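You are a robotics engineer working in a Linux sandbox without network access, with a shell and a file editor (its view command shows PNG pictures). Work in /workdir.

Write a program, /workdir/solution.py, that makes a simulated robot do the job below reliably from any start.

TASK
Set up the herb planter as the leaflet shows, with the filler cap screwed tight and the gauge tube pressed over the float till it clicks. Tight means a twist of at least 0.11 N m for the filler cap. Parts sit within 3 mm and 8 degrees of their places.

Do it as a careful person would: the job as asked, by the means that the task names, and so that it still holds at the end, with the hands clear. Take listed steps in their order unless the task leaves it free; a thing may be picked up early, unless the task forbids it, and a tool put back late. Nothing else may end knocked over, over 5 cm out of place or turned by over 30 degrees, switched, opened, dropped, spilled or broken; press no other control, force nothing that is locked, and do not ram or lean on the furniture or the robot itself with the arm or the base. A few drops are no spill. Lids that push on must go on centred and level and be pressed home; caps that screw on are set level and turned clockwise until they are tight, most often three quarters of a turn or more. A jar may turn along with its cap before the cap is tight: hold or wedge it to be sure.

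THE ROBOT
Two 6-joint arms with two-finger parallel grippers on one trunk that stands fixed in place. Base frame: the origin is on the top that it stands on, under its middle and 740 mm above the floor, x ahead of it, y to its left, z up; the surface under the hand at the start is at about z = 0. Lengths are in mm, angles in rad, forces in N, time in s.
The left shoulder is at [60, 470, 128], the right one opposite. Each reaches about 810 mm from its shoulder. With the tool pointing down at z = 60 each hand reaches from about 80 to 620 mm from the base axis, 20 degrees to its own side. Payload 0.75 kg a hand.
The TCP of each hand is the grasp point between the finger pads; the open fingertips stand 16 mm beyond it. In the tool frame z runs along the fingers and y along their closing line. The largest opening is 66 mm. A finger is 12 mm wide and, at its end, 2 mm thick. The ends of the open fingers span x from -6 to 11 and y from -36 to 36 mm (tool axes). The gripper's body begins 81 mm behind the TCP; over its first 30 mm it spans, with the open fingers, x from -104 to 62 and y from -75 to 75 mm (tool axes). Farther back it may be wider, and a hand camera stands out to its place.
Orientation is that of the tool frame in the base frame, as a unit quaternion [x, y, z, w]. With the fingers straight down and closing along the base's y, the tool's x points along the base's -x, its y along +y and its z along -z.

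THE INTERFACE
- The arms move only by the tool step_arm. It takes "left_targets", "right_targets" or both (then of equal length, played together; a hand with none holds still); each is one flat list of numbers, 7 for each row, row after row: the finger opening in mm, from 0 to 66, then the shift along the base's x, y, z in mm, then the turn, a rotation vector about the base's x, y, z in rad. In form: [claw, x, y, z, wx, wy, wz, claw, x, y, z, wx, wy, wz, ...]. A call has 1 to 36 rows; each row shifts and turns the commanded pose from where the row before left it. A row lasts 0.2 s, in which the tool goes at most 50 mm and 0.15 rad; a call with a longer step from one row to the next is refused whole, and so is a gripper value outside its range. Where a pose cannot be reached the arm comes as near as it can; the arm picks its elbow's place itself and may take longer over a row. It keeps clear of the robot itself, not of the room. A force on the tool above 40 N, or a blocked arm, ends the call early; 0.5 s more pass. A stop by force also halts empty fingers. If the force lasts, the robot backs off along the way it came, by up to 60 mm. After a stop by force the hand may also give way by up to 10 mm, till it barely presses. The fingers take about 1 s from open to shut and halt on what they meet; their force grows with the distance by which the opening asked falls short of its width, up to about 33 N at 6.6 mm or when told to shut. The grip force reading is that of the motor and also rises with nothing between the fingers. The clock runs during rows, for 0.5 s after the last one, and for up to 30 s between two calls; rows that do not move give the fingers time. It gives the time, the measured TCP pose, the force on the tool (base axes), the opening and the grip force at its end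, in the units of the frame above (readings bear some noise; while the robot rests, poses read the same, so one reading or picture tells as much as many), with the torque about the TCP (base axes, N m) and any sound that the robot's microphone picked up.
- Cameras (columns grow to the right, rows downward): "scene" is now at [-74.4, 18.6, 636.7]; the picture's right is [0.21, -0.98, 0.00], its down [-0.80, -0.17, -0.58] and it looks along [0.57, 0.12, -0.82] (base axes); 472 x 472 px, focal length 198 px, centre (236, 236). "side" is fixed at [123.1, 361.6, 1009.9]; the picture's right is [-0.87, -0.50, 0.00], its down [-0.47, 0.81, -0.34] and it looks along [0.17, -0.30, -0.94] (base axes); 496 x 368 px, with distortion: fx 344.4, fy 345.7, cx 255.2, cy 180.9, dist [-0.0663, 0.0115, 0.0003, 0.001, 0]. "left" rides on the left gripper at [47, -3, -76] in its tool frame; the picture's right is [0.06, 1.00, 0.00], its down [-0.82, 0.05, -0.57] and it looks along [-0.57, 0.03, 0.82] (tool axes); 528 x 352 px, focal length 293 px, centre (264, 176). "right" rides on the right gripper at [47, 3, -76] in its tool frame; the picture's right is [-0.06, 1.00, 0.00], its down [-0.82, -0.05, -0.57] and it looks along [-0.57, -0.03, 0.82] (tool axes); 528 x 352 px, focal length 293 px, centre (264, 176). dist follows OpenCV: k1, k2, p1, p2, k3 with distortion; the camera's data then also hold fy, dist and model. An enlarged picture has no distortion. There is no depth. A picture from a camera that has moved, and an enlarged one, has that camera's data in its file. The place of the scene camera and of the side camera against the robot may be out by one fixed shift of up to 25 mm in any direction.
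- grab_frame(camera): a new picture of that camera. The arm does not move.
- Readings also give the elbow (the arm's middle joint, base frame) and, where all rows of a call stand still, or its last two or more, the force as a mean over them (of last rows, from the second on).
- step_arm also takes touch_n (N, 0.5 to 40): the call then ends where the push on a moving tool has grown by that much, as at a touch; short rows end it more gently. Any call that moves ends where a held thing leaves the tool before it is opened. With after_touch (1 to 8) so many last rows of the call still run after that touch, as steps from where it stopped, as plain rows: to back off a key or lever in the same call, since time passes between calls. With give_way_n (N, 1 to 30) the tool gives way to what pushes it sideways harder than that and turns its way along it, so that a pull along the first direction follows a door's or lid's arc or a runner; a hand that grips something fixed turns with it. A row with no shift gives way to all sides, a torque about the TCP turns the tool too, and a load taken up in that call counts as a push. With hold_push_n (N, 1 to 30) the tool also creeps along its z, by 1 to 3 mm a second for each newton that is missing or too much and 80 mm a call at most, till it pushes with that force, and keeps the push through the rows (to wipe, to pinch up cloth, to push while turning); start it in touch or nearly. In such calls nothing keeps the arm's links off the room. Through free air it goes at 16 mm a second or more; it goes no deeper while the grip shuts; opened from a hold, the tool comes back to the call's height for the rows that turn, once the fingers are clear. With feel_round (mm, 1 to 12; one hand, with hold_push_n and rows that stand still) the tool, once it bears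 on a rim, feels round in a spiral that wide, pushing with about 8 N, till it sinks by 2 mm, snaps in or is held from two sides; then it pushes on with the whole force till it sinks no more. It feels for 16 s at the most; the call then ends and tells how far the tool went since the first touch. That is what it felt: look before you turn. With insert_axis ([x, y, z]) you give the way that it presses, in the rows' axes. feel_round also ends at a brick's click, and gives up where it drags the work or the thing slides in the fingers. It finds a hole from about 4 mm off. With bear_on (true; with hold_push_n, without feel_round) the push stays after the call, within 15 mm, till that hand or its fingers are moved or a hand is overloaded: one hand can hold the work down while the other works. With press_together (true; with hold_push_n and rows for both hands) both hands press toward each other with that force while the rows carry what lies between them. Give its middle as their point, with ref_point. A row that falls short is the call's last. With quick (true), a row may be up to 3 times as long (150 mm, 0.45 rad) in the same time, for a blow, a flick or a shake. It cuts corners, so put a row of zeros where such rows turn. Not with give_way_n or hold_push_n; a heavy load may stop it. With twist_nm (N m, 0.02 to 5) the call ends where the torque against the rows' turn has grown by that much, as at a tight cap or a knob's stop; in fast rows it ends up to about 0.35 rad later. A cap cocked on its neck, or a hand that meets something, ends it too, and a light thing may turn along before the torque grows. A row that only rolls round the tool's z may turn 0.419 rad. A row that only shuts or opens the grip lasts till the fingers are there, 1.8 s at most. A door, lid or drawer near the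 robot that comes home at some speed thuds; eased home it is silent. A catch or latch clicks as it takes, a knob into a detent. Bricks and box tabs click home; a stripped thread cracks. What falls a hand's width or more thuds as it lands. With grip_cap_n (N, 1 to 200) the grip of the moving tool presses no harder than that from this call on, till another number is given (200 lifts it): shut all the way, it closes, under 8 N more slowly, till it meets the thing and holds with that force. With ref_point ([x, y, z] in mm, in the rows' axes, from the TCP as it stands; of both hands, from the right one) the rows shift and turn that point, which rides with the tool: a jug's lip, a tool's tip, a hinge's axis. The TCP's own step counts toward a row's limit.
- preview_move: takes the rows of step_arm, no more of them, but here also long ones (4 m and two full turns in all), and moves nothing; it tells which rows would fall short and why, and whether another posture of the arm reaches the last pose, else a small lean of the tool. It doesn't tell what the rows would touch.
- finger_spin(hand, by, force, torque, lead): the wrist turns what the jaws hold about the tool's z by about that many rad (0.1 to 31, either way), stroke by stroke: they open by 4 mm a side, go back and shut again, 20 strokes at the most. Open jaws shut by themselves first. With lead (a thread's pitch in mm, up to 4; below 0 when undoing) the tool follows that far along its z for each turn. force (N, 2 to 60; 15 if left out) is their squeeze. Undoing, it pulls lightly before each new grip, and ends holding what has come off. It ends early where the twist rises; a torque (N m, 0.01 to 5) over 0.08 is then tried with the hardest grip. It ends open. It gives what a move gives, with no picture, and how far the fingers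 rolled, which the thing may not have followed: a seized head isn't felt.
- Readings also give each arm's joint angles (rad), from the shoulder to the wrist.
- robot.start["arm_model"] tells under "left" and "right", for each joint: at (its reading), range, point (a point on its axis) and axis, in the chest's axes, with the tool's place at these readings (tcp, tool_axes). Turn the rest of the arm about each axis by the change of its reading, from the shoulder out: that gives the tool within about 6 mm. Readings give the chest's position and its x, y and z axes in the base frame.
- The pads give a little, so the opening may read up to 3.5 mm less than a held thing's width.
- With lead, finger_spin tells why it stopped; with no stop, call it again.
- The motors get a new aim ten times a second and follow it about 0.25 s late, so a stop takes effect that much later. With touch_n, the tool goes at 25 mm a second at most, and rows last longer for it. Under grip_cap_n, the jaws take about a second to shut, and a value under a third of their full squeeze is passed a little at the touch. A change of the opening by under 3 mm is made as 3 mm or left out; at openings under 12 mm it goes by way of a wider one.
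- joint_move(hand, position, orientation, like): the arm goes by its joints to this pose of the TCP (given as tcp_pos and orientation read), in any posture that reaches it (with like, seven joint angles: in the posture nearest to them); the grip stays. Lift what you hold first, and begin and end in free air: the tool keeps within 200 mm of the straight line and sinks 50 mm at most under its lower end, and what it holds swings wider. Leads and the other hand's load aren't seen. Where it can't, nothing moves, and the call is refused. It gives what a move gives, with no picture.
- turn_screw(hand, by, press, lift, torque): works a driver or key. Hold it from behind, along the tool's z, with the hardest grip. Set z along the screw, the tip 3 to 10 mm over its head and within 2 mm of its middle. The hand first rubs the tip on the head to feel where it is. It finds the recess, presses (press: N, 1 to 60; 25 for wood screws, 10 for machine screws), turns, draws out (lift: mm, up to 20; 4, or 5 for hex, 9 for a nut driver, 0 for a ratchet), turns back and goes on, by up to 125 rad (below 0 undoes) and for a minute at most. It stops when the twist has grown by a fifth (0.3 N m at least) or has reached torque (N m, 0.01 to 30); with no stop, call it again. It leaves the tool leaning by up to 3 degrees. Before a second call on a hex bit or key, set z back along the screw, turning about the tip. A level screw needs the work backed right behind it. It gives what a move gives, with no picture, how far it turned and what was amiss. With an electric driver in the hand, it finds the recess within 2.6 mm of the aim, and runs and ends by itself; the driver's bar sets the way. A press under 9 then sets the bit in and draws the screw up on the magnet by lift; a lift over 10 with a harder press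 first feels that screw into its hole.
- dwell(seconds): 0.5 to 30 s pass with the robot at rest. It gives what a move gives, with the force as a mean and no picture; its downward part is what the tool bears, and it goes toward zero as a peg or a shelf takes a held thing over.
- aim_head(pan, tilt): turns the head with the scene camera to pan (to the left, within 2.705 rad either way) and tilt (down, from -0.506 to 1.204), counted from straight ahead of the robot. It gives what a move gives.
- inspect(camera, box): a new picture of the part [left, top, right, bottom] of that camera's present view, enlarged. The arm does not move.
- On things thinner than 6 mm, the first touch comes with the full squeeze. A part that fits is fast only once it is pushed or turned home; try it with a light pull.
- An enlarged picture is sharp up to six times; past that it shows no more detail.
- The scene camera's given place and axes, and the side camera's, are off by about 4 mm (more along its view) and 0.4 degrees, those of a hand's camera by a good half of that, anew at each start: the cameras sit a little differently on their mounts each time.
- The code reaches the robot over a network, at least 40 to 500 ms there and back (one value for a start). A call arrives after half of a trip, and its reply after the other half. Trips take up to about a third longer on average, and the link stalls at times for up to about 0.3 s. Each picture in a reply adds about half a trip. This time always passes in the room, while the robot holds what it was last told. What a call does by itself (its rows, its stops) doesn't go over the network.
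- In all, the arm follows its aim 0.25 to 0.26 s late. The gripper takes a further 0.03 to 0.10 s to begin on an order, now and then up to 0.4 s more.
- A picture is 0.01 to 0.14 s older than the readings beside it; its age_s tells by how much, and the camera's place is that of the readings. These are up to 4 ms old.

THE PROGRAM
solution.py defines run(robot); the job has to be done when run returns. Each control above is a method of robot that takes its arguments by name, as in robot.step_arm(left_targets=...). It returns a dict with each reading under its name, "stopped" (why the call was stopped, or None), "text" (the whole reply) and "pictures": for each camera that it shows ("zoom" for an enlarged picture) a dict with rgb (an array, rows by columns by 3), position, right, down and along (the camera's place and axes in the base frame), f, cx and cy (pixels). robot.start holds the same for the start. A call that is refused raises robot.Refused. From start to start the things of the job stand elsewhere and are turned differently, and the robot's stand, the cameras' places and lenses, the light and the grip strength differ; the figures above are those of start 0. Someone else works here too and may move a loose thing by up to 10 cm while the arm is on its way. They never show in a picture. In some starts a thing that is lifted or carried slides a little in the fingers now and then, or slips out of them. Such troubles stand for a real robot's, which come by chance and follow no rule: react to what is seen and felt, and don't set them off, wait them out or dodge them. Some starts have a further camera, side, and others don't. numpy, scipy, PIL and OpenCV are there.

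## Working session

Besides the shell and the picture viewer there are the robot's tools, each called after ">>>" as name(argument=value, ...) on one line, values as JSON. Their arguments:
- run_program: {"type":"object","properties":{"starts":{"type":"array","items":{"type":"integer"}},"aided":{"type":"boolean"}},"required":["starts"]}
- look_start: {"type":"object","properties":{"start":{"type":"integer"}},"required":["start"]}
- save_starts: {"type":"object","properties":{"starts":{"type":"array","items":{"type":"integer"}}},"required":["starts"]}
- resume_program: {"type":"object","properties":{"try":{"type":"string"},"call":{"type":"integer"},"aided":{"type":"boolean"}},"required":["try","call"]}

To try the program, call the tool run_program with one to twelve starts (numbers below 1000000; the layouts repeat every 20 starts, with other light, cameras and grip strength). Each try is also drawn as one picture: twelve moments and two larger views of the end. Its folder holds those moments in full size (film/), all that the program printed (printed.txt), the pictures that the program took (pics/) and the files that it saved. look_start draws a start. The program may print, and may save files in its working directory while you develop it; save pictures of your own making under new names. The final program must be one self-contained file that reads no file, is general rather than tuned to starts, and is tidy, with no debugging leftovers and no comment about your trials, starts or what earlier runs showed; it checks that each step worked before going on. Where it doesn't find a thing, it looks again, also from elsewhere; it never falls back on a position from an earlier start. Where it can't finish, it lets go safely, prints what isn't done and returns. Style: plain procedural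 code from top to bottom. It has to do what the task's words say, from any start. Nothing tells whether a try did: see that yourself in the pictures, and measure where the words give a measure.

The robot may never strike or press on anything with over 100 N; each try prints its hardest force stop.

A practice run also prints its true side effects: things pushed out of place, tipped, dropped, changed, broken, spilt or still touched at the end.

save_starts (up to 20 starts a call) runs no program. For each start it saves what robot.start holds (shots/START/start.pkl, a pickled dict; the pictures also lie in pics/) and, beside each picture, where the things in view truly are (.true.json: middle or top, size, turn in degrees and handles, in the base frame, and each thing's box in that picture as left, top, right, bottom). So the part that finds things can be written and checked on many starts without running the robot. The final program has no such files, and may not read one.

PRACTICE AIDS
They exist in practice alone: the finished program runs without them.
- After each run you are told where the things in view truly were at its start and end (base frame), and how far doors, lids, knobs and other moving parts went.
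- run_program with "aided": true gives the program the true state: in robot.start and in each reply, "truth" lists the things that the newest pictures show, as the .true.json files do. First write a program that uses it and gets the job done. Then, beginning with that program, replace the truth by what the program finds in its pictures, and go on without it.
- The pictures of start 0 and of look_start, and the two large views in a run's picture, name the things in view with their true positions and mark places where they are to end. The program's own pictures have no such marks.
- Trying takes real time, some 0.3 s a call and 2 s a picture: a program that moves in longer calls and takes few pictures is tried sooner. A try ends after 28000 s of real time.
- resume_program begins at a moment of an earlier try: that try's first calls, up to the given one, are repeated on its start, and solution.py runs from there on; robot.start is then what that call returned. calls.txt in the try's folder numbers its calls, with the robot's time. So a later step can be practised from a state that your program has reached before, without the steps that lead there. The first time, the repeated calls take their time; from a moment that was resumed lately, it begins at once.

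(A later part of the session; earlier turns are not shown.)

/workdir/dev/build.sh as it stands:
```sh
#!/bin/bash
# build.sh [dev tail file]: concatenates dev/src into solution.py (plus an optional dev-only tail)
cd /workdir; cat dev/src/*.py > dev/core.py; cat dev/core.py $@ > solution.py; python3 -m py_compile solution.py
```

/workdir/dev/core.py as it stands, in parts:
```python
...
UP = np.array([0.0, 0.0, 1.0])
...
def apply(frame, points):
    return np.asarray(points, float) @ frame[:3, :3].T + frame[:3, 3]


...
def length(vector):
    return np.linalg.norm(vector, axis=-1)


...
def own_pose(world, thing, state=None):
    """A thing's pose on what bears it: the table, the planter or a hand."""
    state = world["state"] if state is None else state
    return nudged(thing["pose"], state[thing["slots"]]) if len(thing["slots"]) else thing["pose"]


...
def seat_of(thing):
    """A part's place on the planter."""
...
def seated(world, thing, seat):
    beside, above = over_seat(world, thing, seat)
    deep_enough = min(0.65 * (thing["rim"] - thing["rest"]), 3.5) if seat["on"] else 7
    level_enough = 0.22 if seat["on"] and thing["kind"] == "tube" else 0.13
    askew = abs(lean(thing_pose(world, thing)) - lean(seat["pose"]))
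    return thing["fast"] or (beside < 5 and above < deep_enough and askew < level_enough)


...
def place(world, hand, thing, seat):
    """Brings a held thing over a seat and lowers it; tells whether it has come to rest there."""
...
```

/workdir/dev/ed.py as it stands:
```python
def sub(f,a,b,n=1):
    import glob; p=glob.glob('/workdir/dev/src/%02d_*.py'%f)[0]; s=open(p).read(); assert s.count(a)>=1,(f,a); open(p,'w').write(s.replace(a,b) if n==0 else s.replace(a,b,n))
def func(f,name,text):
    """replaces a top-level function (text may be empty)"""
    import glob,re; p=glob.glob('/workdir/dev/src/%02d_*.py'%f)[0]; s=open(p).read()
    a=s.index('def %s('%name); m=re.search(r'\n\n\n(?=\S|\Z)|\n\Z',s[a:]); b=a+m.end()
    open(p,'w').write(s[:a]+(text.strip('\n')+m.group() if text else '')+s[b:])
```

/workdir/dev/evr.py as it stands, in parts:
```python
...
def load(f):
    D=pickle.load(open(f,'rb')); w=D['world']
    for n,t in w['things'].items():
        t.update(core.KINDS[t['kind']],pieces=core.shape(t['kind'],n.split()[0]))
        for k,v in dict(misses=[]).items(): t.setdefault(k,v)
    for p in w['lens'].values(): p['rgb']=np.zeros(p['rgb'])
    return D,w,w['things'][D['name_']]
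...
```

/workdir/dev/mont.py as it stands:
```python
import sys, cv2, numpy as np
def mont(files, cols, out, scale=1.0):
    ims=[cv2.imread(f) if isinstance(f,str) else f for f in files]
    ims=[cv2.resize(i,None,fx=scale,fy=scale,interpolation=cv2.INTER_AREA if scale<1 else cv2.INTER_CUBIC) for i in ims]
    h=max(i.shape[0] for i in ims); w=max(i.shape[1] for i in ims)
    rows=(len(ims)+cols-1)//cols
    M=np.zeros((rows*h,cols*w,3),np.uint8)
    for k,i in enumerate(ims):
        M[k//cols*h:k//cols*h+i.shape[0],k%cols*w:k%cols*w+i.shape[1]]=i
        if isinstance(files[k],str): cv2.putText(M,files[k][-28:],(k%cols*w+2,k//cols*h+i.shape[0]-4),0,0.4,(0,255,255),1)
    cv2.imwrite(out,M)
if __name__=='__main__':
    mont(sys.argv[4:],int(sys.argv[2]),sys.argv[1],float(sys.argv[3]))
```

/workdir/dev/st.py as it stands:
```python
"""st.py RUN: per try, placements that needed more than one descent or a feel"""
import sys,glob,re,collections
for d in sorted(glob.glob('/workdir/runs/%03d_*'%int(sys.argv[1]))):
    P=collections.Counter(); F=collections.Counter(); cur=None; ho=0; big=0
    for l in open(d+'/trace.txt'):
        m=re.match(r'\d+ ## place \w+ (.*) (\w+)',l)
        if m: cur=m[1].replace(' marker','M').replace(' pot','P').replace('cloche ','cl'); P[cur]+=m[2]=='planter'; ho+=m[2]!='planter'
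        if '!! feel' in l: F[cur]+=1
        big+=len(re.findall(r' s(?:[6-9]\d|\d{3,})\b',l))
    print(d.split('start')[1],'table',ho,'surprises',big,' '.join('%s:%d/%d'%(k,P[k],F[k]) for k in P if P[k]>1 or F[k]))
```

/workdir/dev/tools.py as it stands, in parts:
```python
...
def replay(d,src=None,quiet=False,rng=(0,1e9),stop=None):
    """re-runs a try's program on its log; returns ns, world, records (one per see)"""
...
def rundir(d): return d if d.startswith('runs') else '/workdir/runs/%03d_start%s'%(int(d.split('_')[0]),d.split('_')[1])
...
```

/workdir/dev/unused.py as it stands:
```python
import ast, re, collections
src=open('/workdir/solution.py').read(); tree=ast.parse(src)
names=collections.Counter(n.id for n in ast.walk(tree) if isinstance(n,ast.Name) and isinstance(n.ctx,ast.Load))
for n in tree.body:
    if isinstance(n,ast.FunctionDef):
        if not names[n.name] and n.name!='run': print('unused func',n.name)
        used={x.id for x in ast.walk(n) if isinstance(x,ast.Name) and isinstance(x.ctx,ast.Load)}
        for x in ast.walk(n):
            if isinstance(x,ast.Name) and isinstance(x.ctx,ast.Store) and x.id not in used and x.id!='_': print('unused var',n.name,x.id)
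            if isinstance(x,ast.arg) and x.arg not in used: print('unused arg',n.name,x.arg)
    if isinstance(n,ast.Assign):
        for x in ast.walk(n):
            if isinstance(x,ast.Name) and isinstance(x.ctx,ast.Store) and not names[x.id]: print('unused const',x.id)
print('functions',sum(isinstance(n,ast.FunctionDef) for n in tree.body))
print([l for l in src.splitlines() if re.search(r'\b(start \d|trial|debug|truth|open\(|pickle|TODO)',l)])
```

```bash
cd /workdir && dev/build.sh; python3 dev/st.py 31; python3 dev/st.py 28 | cut -c1-260; for s in 222 226 227; do echo "--- $s"; grep -E "OUT|feel" runs/031_start$s/trace.txt | cut -c1-75 | head -40; done
```

```text
222 table 6 surprises 2 blueM:1/1 yellowM:1/1 cl1:1/1 cl2:2/0 tube:1/1
226 table 3 surprises 1 cap:1/1 blueM:1/1 yellowM:1/1 float:1/1 tube:1/3
227 table 6 surprises 2 cap:1/3 orangeM:1/1 yellowM:1/1 tube:1/1
200 table 1 surprises 1 orangeM:1/1 yellowM:1/1 tube:1/1
201 table 2 surprises 3 float:1/2 tube:1/2
202 table 2 surprises 0 cap:1/1 blueM:1/1 float:1/1
203 table 4 surprises 0 cap:1/1 tube:1/3
204 table 2 surprises 1 cap:1/1 blueM:1/1 float:1/2 tube:1/1
205 table 2 surprises 0 cap:1/1 tube:1/1
206 table 2 surprises 1 yellowM:1/1
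207 table 2 surprises 0 tube:1/1
--- 222
95 == cap left OUT beside 2.4 above 3.9 lean 0.3
99 == cap left OUT beside 2.7 above 3.8 lean 0.3
99 == cap left OUT beside 2.7 above 3.8 lean 0.3
321 == blue marker left OUT beside 2.0 above 14.0 lean 0.2
325 == blue marker left OUT beside 2.4 above 13.9 lean 0.1
327 !! feel  stopped in row 2 (left hand): it sank and bears again, or is h
366 == yellow marker left OUT beside 0.1 above 11.6 lean 0.4
370 == yellow marker left OUT beside 0.3 above 9.9 lean 0.4
372 !! feel  
445 == cloche 1 left OUT beside 1.8 above 9.3 lean 0.8
449 == cloche 1 left OUT beside 1.7 above 8.9 lean 0.8
451 !! feel  
456 == cloche 1 left OUT beside 8.4 above -2.1 lean 4.4
733 == tube left OUT beside 0.8 above 8.1 lean 1.8
737 == tube left OUT beside 1.2 above 8.3 lean 2.5
739 !! feel  
801 == cloche 2 planter OUT beside 6.2 above 0.5 lean 5.4
809 == cloche 2 planter OUT beside 6.8 above 0.6 lean 6.0
816 == cloche 2 left OUT beside 5.5 above -1.4 lean 4.5
--- 226
64 == cap right OUT beside 1.2 above 3.7 lean 0.8
68 == cap right OUT beside 1.1 above 3.8 lean 1.4
70 !! feel  stopped in row 2 (right hand): it sank and bears again, or is h
299 == blue marker left OUT beside 0.7 above 13.1 lean 1.6
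303 == blue marker left OUT beside 1.3 above 13.2 lean 0.9
305 !! feel  stopped in row 2 (left hand): it sank and bears again, or is h
344 == yellow marker left OUT beside 1.1 above 12.4 lean 0.7
348 == yellow marker left OUT beside 0.2 above 12.3 lean 0.3
350 !! feel  stopped in row 2 (left hand): it sank and bears again, or is h
592 == float right OUT beside 2.1 above 11.1 lean 6.6
596 == float right OUT beside 2.3 above 11.0 lean 6.9
598 !! feel  stopped in row 2 (right hand): it sank and bears again, or is 
643 == tube right OUT beside 1.3 above 8.1 lean 0.5
647 == tube right OUT beside 1.2 above 7.6 lean 0.9
649 !! feel  
654 == tube right OUT beside 3.1 above 7.7 lean 1.0
663 == tube right OUT beside 0.5 above 8.0 lean 0.3
667 == tube right OUT beside 0.4 above 7.9 lean 0.2
669 !! feel  
674 == tube right OUT beside 1.2 above 5.6 lean 6.5
686 == tube right OUT beside 2.4 above 5.9 lean 0.6
690 == tube right OUT beside 0.9 above 7.9 lean 0.0
692 !! feel  stopped in row 2 (right hand): it sank and bears again, or is 
--- 227
94 == cap left OUT beside 2.0 above 3.7 lean 0.3
98 == cap left OUT beside 2.1 above 3.7 lean 0.4
100 !! feel  
105 == cap left OUT beside 11.0 above 3.8 lean 0.4
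114 == cap left OUT beside 1.3 above 3.8 lean 0.4
118 == cap left OUT beside 1.3 above 3.7 lean 0.3
120 !! feel  
125 == cap left OUT beside 10.9 above 3.8 lean 0.7
134 == cap left OUT beside 1.1 above 3.7 lean 0.3
138 == cap left OUT beside 1.1 above 3.6 lean 0.3
140 !! feel  stopped in row 2 (left hand): it sank and bears again, or is h
330 == orange marker left OUT beside 1.0 above 9.6 lean 0.9
334 == orange marker left OUT beside 1.0 above 9.5 lean 0.7
336 !! feel  stopped in row 2 (left hand): it sank and bears again, or is h
410 == yellow marker left OUT beside 3.4 above 13.7 lean 0.2
414 == yellow marker left OUT beside 3.4 above 13.5 lean 0.2
414 == yellow marker left OUT beside 3.4 above 13.5 lean 0.2
423 == yellow marker left OUT beside 2.4 above 13.1 lean 1.6
427 == yellow marker left OUT beside 2.2 above 13.3 lean 0.3
429 !! feel  stopped in row 2 (left hand): it sank and bears again, or is h
569 == cloche 2 left OUT beside 4.2 above 11.1 lean 0.2
573 == cloche 2 left OUT beside 3.0 above 10.2 lean 0.9
573 == cloche 2 left OUT beside 3.0 above 10.2 lean 0.9
797 == tube left OUT beside 1.3 above 7.4 lean 2.9
801 == tube left OUT beside 1.8 above 7.8 lean 3.3
803 !! feel  stopped in row 2 (left hand): it sank and bears again, or is h
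```

```bash
cd /workdir && cat > dev/a.py <<'EOF'
import pickle, glob, numpy as np
for d in sorted(sum((glob.glob(a) for a in ['runs/031_*','runs/028_*','runs/024_*','runs/023_*','runs/021_*','runs/019_*','runs/018_*']),[])):
    try: L=pickle.load(open(d+'/log.pkl','rb'))['log']; tr=open(d+'/trace.txt').read().splitlines()
    except Exception: continue
    ph=[(int(l.split()[0]),l) for l in tr if ' ## ' in l]
    for j in (1,2,3):
        rel=[i for i,l in ph if 'release' in l and 'cloche %d planter'%j in l]
        if not rel: continue
        seq=[]
        for i,(n,k,r) in enumerate(L):
            if i>=rel[0] and 'camera' in k and not isinstance(r,str):
                T=r.get('truth') or []; pl=[x for x in T if x['name']=='herb planter']
                if not pl: continue
                for x in T:
                    if x['name']=='small cloche' and x['centre'][2]<105:
                        z=(complex(*x['centre'][:2])-complex(*pl[0]['centre'][:2]))*np.exp(-1j*np.radians(pl[0]['yaw']))-complex((-105,-35,35)[j-1],-16)
                        if abs(z)<25: seq.append((i+1,x['tilt'],x['centre'][2],round(abs(z),1)))
        bad=[s for s in seq if s[1]>0 or s[2]!=88]
        if bad:
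            k=seq.index(bad[0]); print(d[-12:],'cloche',j,'rel',rel,'first',seq[0],'before',seq[max(k-2,0):k],'bad',bad[0],len(bad),'last',seq[-1],'|',[l for i,l in ph if i<=bad[0][0]][-1])
EOF
python3 dev/a.py
```

```text
031_start222 cloche 2 rel [534, 837] first (539, 0, 88.0, np.float64(0.6)) before [(813, 0, 88.0, np.float64(0.4)), (815, 0, 88.0, np.float64(0.4))] bad (835, 2, 89.0, np.float64(1.1)) 3 last (871, 0, 88.0, np.float64(1.0)) | 818 ## place left cloche 2 planter
```

```bash
cd /workdir && awk '$1>=534 && $1<=545' runs/031_start222/trace.txt | cut -c1-170; echo; awk '$1>=792 && $1<=818' runs/031_start222/trace.txt | cut -c1-170; echo; awk '$1>=838' runs/031_start222/trace.txt | grep "cloche 2" | cut -c1-170; cat dev/rp.py | head -30; cat dev/show.py
```

```text
534 l: pl 0.90 s5 1.6 | cloche 2 0.66 s4 0.2 z54.7 l0.8 at(-0.0 0.8) err(-2 1 -1) t0 |
534 == cloche 2 left IN beside 0.8 above -1.3 lean 0.8
534 == cloche 2 left IN beside 0.8 above -1.3 lean 0.8
534 == cloche 2 left IN beside 0.8 above -1.3 lean 0.8
534 ## release left cloche 2 planter
539 s: pl 0.95 s1 0.1 |
540 l: pl 0.95 s0 0.4 | cloche 2 0.59 s1 0.6 z55.8 l1.3 at(0.1 -0.5) err(-2 2 -0) t0 |
541 r: pl 0.82 s1 0.0 | cloche 2 0.61 s5 1.1 z56.3 l1.3 at(0.9 -0.4) err(-3 3 0) t0 |
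542 s: pl 0.97 s1 0.0 | cloche 2 0.76 s0 0.1 z56.4 l1.2 at(0.8 -0.3) err(-3 2 0) t0 |
542 == cloche 2 planter IN beside 0.9 above 0.4 lean 1.2
542 ## grasp right cloche 3

792 l: pl 0.85 s8 0.1 | yellowM 0.89 s2 0.5 z55.9 l0.1 at(-0.1 0.3) err(-1 3 -0) t0 |
793 r: pl 0.88 s0 0.0 | yellowM 0.95 s4 0.2 z55.8 l0.1 at(-0.2 0.2) err(-1 3 -0) t0 |
793 == yellow marker planter IN beside 0.3 above -0.2 lean 0.1
794 s: pl 0.84 s3 0.0 |
795 s: pl 0.86 s1 0.0 | cloche 1 0.74 s3 2.5 z57.6 l3.9 at(-1.8 -3.7) err(-1 3 1) t0 |
796 l: pl 0.85 s1 0.0 | cloche 1 0.57 s23 1.8 z56.7 l2.1 at(-0.3 -3.3) err(-2 3 1) t0 |
797 r: pl 0.58 s3 0.0 | cloche 1 0.72 s3 0.4 z56.3 l2.1 at(-0.4 -3.1) err(-1 3 0) t0 |
797 == cloche 1 planter IN beside 3.1 above 0.1 lean 2.1
798 s: pl 0.84 s3 0.0 |
799 s: pl 0.87 s3 0.0 | cloche 2 0.73 s6 3.4 z54.3 l4.3 at(3.2 0.8) err(-2 3 -2) t0 |
800 l: pl 0.85 s1 0.0 | cloche 2 0.52 s12 3.8 z56.6 l5.4 at(5.7 2.5) err(-5 2 0) t0 |
801 r: pl 0.82 s0 0.0 | NO cloche 2 0.53 s64 0.0 |
801 == cloche 2 planter OUT beside 6.2 above 0.5 lean 5.4
802 s: pl 0.84 s3 0.0 |
803 s: pl 0.83 s5 0.0 | cloche 3 0.64 s3 2.4 z55.2 l1.2 at(-0.1 1.1) err(-2 2 -1) t0 |
804 l: pl 0.88 s7 0.1 | cloche 3 0.72 s2 0.5 z55.7 l1.0 at(0.0 1.2) err(-2 2 -0) t0 |
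805 r: pl 0.82 s2 0.0 | cloche 3 0.58 s3 0.2 z55.5 l1.2 at(-0.1 1.2) err(-2 2 -1) t0 |
805 == cloche 3 planter IN beside 1.2 above -0.5 lean 1.2
805 ## search cloche 2
806 s: pl 0.84 s2 0.0 |
807 s: pl 0.87 s1 0.0 | cloche 2 0.69 s3 3.9 z54.4 l4.7 at(3.3 1.3) err(-2 3 -2) t0 |
808 l: pl 0.89 s0 0.0 | cloche 2 0.51 s10 4.3 z57.1 l5.9 at(6.1 3.1) err(-5 2 1) t0 |
809 r: pl 0.82 s0 0.0 | cloche 2 0.47 s4 0.5 z56.6 l6.0 at(6.0 3.2) err(-5 2 0) t0 |
809 == cloche 2 planter OUT beside 6.8 above 0.6 lean 6.0
809 ## grasp left cloche 2
811 l: cloche 2 0.47 s16 2.1 z56.6 l5.3 at(5.8 2.8) err(-5 2 1) t0 |
813 l: cloche 2 0.55 s8 0.8 z56.7 l5.0 at(5.8 2.7) err(-5 2 1) t0 |
815 l: cloche 2 0.62 s20 1.0 z56.7 l4.6 at(5.7 2.7) err(-5 2 1) t0 |
816 == cloche 2 left OUT beside 5.5 above -1.4 lean 4.5
818 l: cloche 2 0.60 s7 1.6 z83.1 l3.5 at(4.2 2.1) err(-4 1 -1) t0 |
818 ## place left cloche 2 planter

843 l: pl 0.66 s1 0.5 | cloche 2 0.64 s3 2.1 z56.7 l1.8 at(-1.7 -1.0) err(-1 2 1) t0 |
844 r: pl 0.79 s0 0.0 | NO cloche 2 0.49 s36 0.0 |
845 s: pl 0.92 s1 0.0 | cloche 2 0.69 s13 2.0 z58.0 l1.8 at(-0.4 -1.6) err(-2 3 2) t0 |
845 == cloche 2 planter IN beside 1.7 above 2.0 lean 1.8
865 s: pl 0.88 s1 0.0 | cloche 2 0.66 s14 5.7 z54.0 l4.8 at(3.5 -0.3) err(-2 3 -2) t0 |
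866 l: pl 0.88 s0 0.0 | cloche 2 0.51 s4 2.4 z56.1 l4.3 at(4.4 0.5) err(-4 3 -0) t0 |
867 r: pl 0.79 s0 0.0 | cloche 2 0.51 s22 1.6 z55.6 l3.0 at(3.1 -0.1) err(-3 3 -0) t0 |
867 == cloche 2 planter IN beside 3.1 above -0.5 lean 3.0
"""rp.py rundir from to [calls to draw, e.g. 80:cap 82:planter] ; env SRC=solution.py replays the current code"""
from tools import *
import os
d=sys.argv[1]; d=d if d.startswith('runs') else 'runs/%03d_start%s'%(int(d.split('_')[0]),d.split('_')[1])
want=[(int(a.split(':')[0]),(a+':').split(':')[1]) for a in sys.argv[4:]]
ns,w,recs=replay(d,os.environ.get('SRC'),rng=(int(sys.argv[2]),int(sys.argv[3])),stop=max([int(sys.argv[3])]+[n for n,_ in want]))
for r in recs: r['world']['robot']=None
pickle.dump(recs,open('/tmp/last.pkl','wb'))
"""show.py cols scale call.. : overlays from the last rp.py"""
from tools import *
import os
recs=pickle.load(open('/tmp/last.pkl','rb')); ims=[]
for a in sys.argv[3:]:
    rs=[r for r in recs if r['n']==int(a.rstrip('r'))]; r=rs[-1]
    im=draw(r['world'],r['view'],[] if a[-1]=='r' else [(x['thing'],x['frame']) for x in rs],float(sys.argv[2]),1.3); r['view']['cues'].clear()
    cv2.putText(im,'%s %s'%(a,r['view']['camera']),(3,15),0,.5,(0,255,255),1); ims.append(im)
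mont(ims,int(sys.argv[1]),'/tmp/m.png')
```

```bash
cd /workdir && rm -f /tmp/m.png; timeout 570 python3 dev/rp.py 31_222 795 815 > /dev/null 2>&1; python3 dev/show.py 3 1.0 799r 800r 801r 799 800 801
```

```text
(no output)
```

View /tmp/m.png

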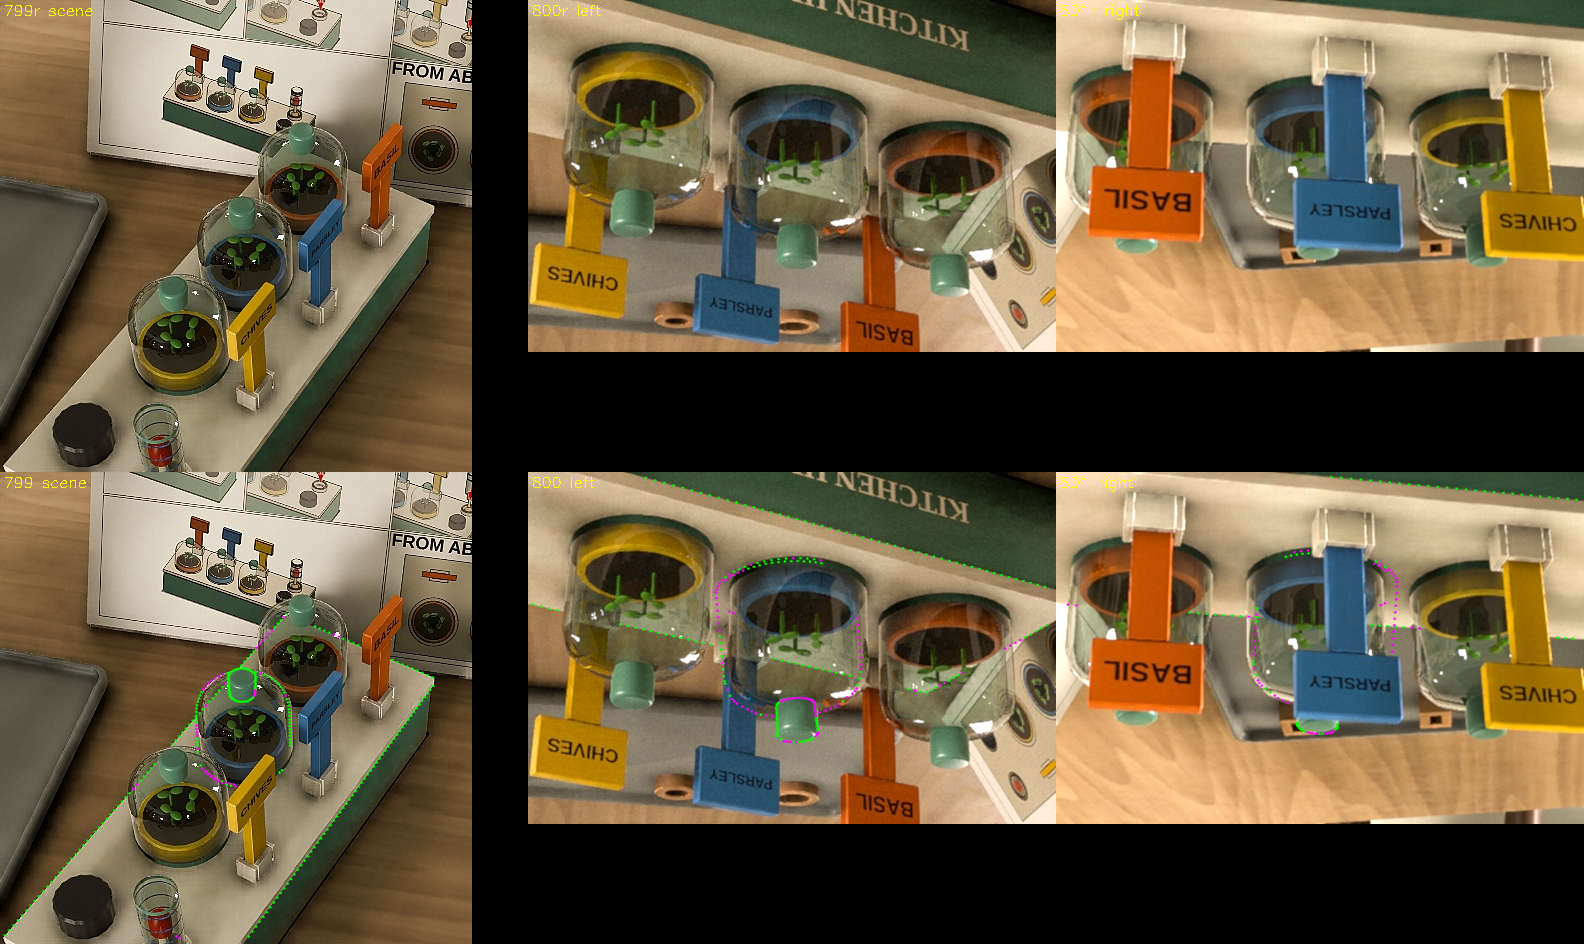

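```bash
cd /workdir && cat > dev/a.py <<'EOF'
import sys; sys.path.insert(0,'/workdir/dev')
from ed import *
func(8, "done", '''
def done(world, thing):
    """Whether a part sits in its place. A cloche is judged by its knob, which shows better than its glass."""
    if thing["kind"] in ("cap", "tube"):
        return thing["fast"]
    if thing["on"] != "planter":
        return False
    if thing["kind"] == "cloche":
        knob = (thing["hold"] + 5) * UP
        return length(apply(own_pose(world, thing), knob) - apply(seat_of(thing)["pose"], knob)) < 5
    return seated(world, thing, seat_of(thing))
''')
EOF
python3 dev/a.py && dev/build.sh; grep -n "def replay" -A48 dev/tools.py
```

```text
91:def replay(d,src=None,quiet=False,rng=(0,1e9),stop=None):
92-    """re-runs a try's program on its log; returns ns, world, records (one per see)"""
93-    import copy
94-    code=open(src or d+'/solution.py').read().split('# ---- dev only: logging')[0]; ns={}; exec(code,ns); R=Replay(d); recs=[]; W=[]; R.log=R.log[:stop]
95-    on=lambda: not quiet and rng[0]<=R.n<=rng[1]
96-    ofit,osee,onew=ns['fit_near'],ns['see'],ns['new_world']; fits=[]; last=[None]
97-    def new_world(r): W.append(onew(r)); R.world=W[0]; return W[0]
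98-    def fit_near(*a,**k): fits.append(ofit(*a,**k)); return fits[-1]
99-    def see(w,v,t,*a,**k):
100-        fits.clear(); c=v['camera']; pre=dict(state=w['state'].copy(),cov=w['cov'].copy() if 'hold' in t else None,slack=(a+(k.get('slack',0),))[0]); f0=ns['seen_from'](w,c,t,w['state'])[0]; ok=osee(w,v,t,*a,**k); f1=ns['seen_from'](w,c,t,w['state'])[0]
101-        snap=dict(w,state=w['state'].copy(),cov=None,white=dict(w['white']),things={n:dict(x) for n,x in w['things'].items()},arms={n:dict(x) for n,x in w['arms'].items()})
102-        recs.append(dict(n=R.n,world=snap,view=dict(v,cues={}),thing=dict(t),frame=f1,before=f0,ok=ok,fit=fits[-1] if fits else None,truth=R.truth,pre=pre))
103-        if on() and (any(fits) or t['on'] or 'zoom' in v['file']):
104-            if last[0]!=v['file']: print('\n%d %s:'%(R.n,c),end=''); last[0]=v['file']
105-            print(' %s%s %s %.1fmm |'%('' if ok else 'NO ',t['name'].replace(' marker','M').replace(' pot','P'),'/'.join('-' if f is None else '%.2f s%.0f'%(f['support'],f.get('surprise',-1)) for f in fits),length(f1[:3,3]-f0[:3,3])),end='')
106-            if 'hold' in t and ('zoom' in v['file'] or t['on']):
107-                c=[x for x in R.truth if x['name'].endswith(t['kind'])]; m=ns['middle_of'](w,t); P=ns['thing_pose'](w,t); print(' z%.1f l%.1f'%(P[2,3],np.degrees(lean(P))),end='')
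108-                loc=apply(inverse(ns['thing_pose'](w,w['things']['planter'])),P[:3,3])
109-                if abs(loc[0])<150 and abs(loc[1])<60: print(' at',loc[:2].round(1),end='')
110-                if c: x=min(c,key=lambda x:length(m-x['centre'])); print(' err',(m-x['centre']).round(1),'tilt',x.get('tilt'),end='')
111-        return ok
112-    ns.update(new_world=new_world,fit_near=fit_near,see=see,print=lambda *a,**k: on() and print('\n%d>>'%R.n,*a,end=''))
113-    tail=open(d+'/solution.py').read().split('# ---- dev only')[2:]
114-    if tail: ns['note']=lambda *a:0; exec('#'+tail[-1],ns)
115-    try: ns['job' if tail else 'run'](R)
116-    except End as e: print('\nEND',e)
117-    if not quiet or R.skips: print('\nskips',R.skips)
118-    return ns,W[0],recs
119-def recpic(r,scale=1,gain=1.3,key='frame'):
120-    im=draw(r['world'],r['view'],[(r['thing'],r[key])],scale,gain); r['view']['cues'].clear()
121-    cv2.putText(im,'%d %s %s'%(r['n'],r['view']['camera'],r['ok']),(3,15),0,.5,(0,255,255),1); return im
122-
123-def rundir(d): return d if d.startswith('runs') else '/workdir/runs/%03d_start%s'%(int(d.split('_')[0]),d.split('_')[1])
124-def load_ds(names,kinds=None):
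125-    out=[]
126-    for n in names:
127-        for r in pickle.load(open(f'/workdir/ds/{n}.pkl','rb')):
128-            if kinds and r['thing']['kind'] not in kinds: continue
129-            r['run']=n; out.append(r)
130-    return out
131-_sh={}
132-def fresh(r):
133-    """world, view, thing of a record, with the current shapes"""
134-    w=dict(r['world'],state=r['pre']['state'].copy(),cov=r['pre']['cov'].copy()); w['things']={}
135-    for n,t in r['world']['things'].items():
136-        if n not in _sh: _sh[n]=shape(t['kind'],n.split()[0])
137-        w['things'][n]=dict(t,**KINDS[t['kind']],pieces=_sh[n])
138-    v=dict(r['view'],cues={},rgb=cv2.imread(r['view']['file'])[:,:,::-1].copy())
139-    return w,v,w['things'][r['thing']['name']]
```

```bash
cd /workdir && cat > dev/knob.py <<'EOF'
from tools import *
for a in sys.argv[1:]:
    ns,w,recs=replay(rundir(a),quiet=True); out=[]
    rs=[r for r in recs if r['thing']['kind']=='cloche' and r['thing']['on']=='planter']
    for r,nx in zip(rs,rs[1:]+[None]):
        if nx is None or nx['n']>r['n']+1:
            t=r['thing']; k=58*UP; P=ns['own_pose'](r['world'],t); S=ns['seat_of'](t)['pose']
            out.append('%d:%.1f/%.1f'%(r['n'],length(apply(P,k)-apply(S,k)),length((P-S)[:2,3])))
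    print(a,'knob/foot',*out,flush=True); del recs,rs
EOF
(timeout 570 python3 dev/knob.py 31_222 28_200 28_203 & timeout 570 python3 dev/knob.py 31_227 31_226 28_204; wait) 2>&1 | grep -v "^$" | tail -12
```

```text
  File "<string>", line 2, in <module>
NameError: name 'job' is not defined
31_226 knob/foot 430:1.6/0.7 496:0.3/1.1 562:1.4/1.0 742:2.2/0.5 746:0.5/0.5 750:1.6/2.4
Traceback (most recent call last):
  File "/workdir/dev/knob.py", line 3, in <module>
    ns,w,recs=replay(rundir(a),quiet=True); out=[]
              ~~~~~~^^^^^^^^^^^^^^^^^^^^^^
  File "/workdir/dev/tools.py", line 114, in replay
    if tail: ns['note']=lambda *a:0; exec('#'+tail[-1],ns)
                                     ~~~~^^^^^^^^^^^^^^^^^
  File "<string>", line 2, in <module>
NameError: name 'job' is not defined
```

```bash
cd /workdir && sed -i "s/if tail: ns\['note'\]=lambda \*a:0;/if tail: ns['note']=lambda *a:0; ns['job']=ns['run'];/" dev/tools.py && (timeout 570 python3 dev/knob.py 31_222 28_200 28_203 28_202 & timeout 570 python3 dev/knob.py 31_227 28_205 28_204 28_207; wait) 2>&1 | grep -v "^$" | tail -12
```

```text
31_222 knob/foot 476:1.5/2.1 542:0.7/0.9 611:1.3/3.0 797:1.8/3.1 801:0.9/6.2 805:2.3/1.2 809:0.9/6.8 811:1.4/6.5 813:1.7/6.4 815:2.1/6.2 845:2.2/1.7 863:1.9/2.5 867:1.6/3.1 871:2.3/1.2
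31_227 knob/foot 508:1.4/0.9 596:0.5/1.4 665:0.2/0.7 853:1.2/1.5 857:0.4/1.7 861:0.3/0.6
28_205 knob/foot 531:0.3/2.0 554:0.0/0.0 608:0.8/1.0 676:0.9/1.4 879:0.3/1.8 883:1.0/1.0 887:0.5/0.6
```

```bash
cd /workdir && pkill -f dev/knob.py; dev/build.sh && python3 dev/unused.py && awk 'length>120' solution.py | wc -l && cp -r dev/src dev/src_v24 && cp solution.py dev/solution_v24.py && diff dev/solution_v23.py solution.py
```

```text
functions 122
[]
0
1406a1407
>     """Whether a part sits in its place. A cloche is judged by its knob, which shows better than its glass."""
1409c1410,1415
<     return thing["on"] == "planter" and seated(world, thing, seat_of(thing))
---
>     if thing["on"] != "planter":
>         return False
>     if thing["kind"] == "cloche":
>         knob = (thing["hold"] + 5) * UP
>         return length(apply(own_pose(world, thing), knob) - apply(seat_of(thing)["pose"], knob)) < 5
>     return seated(world, thing, seat_of(thing))
```

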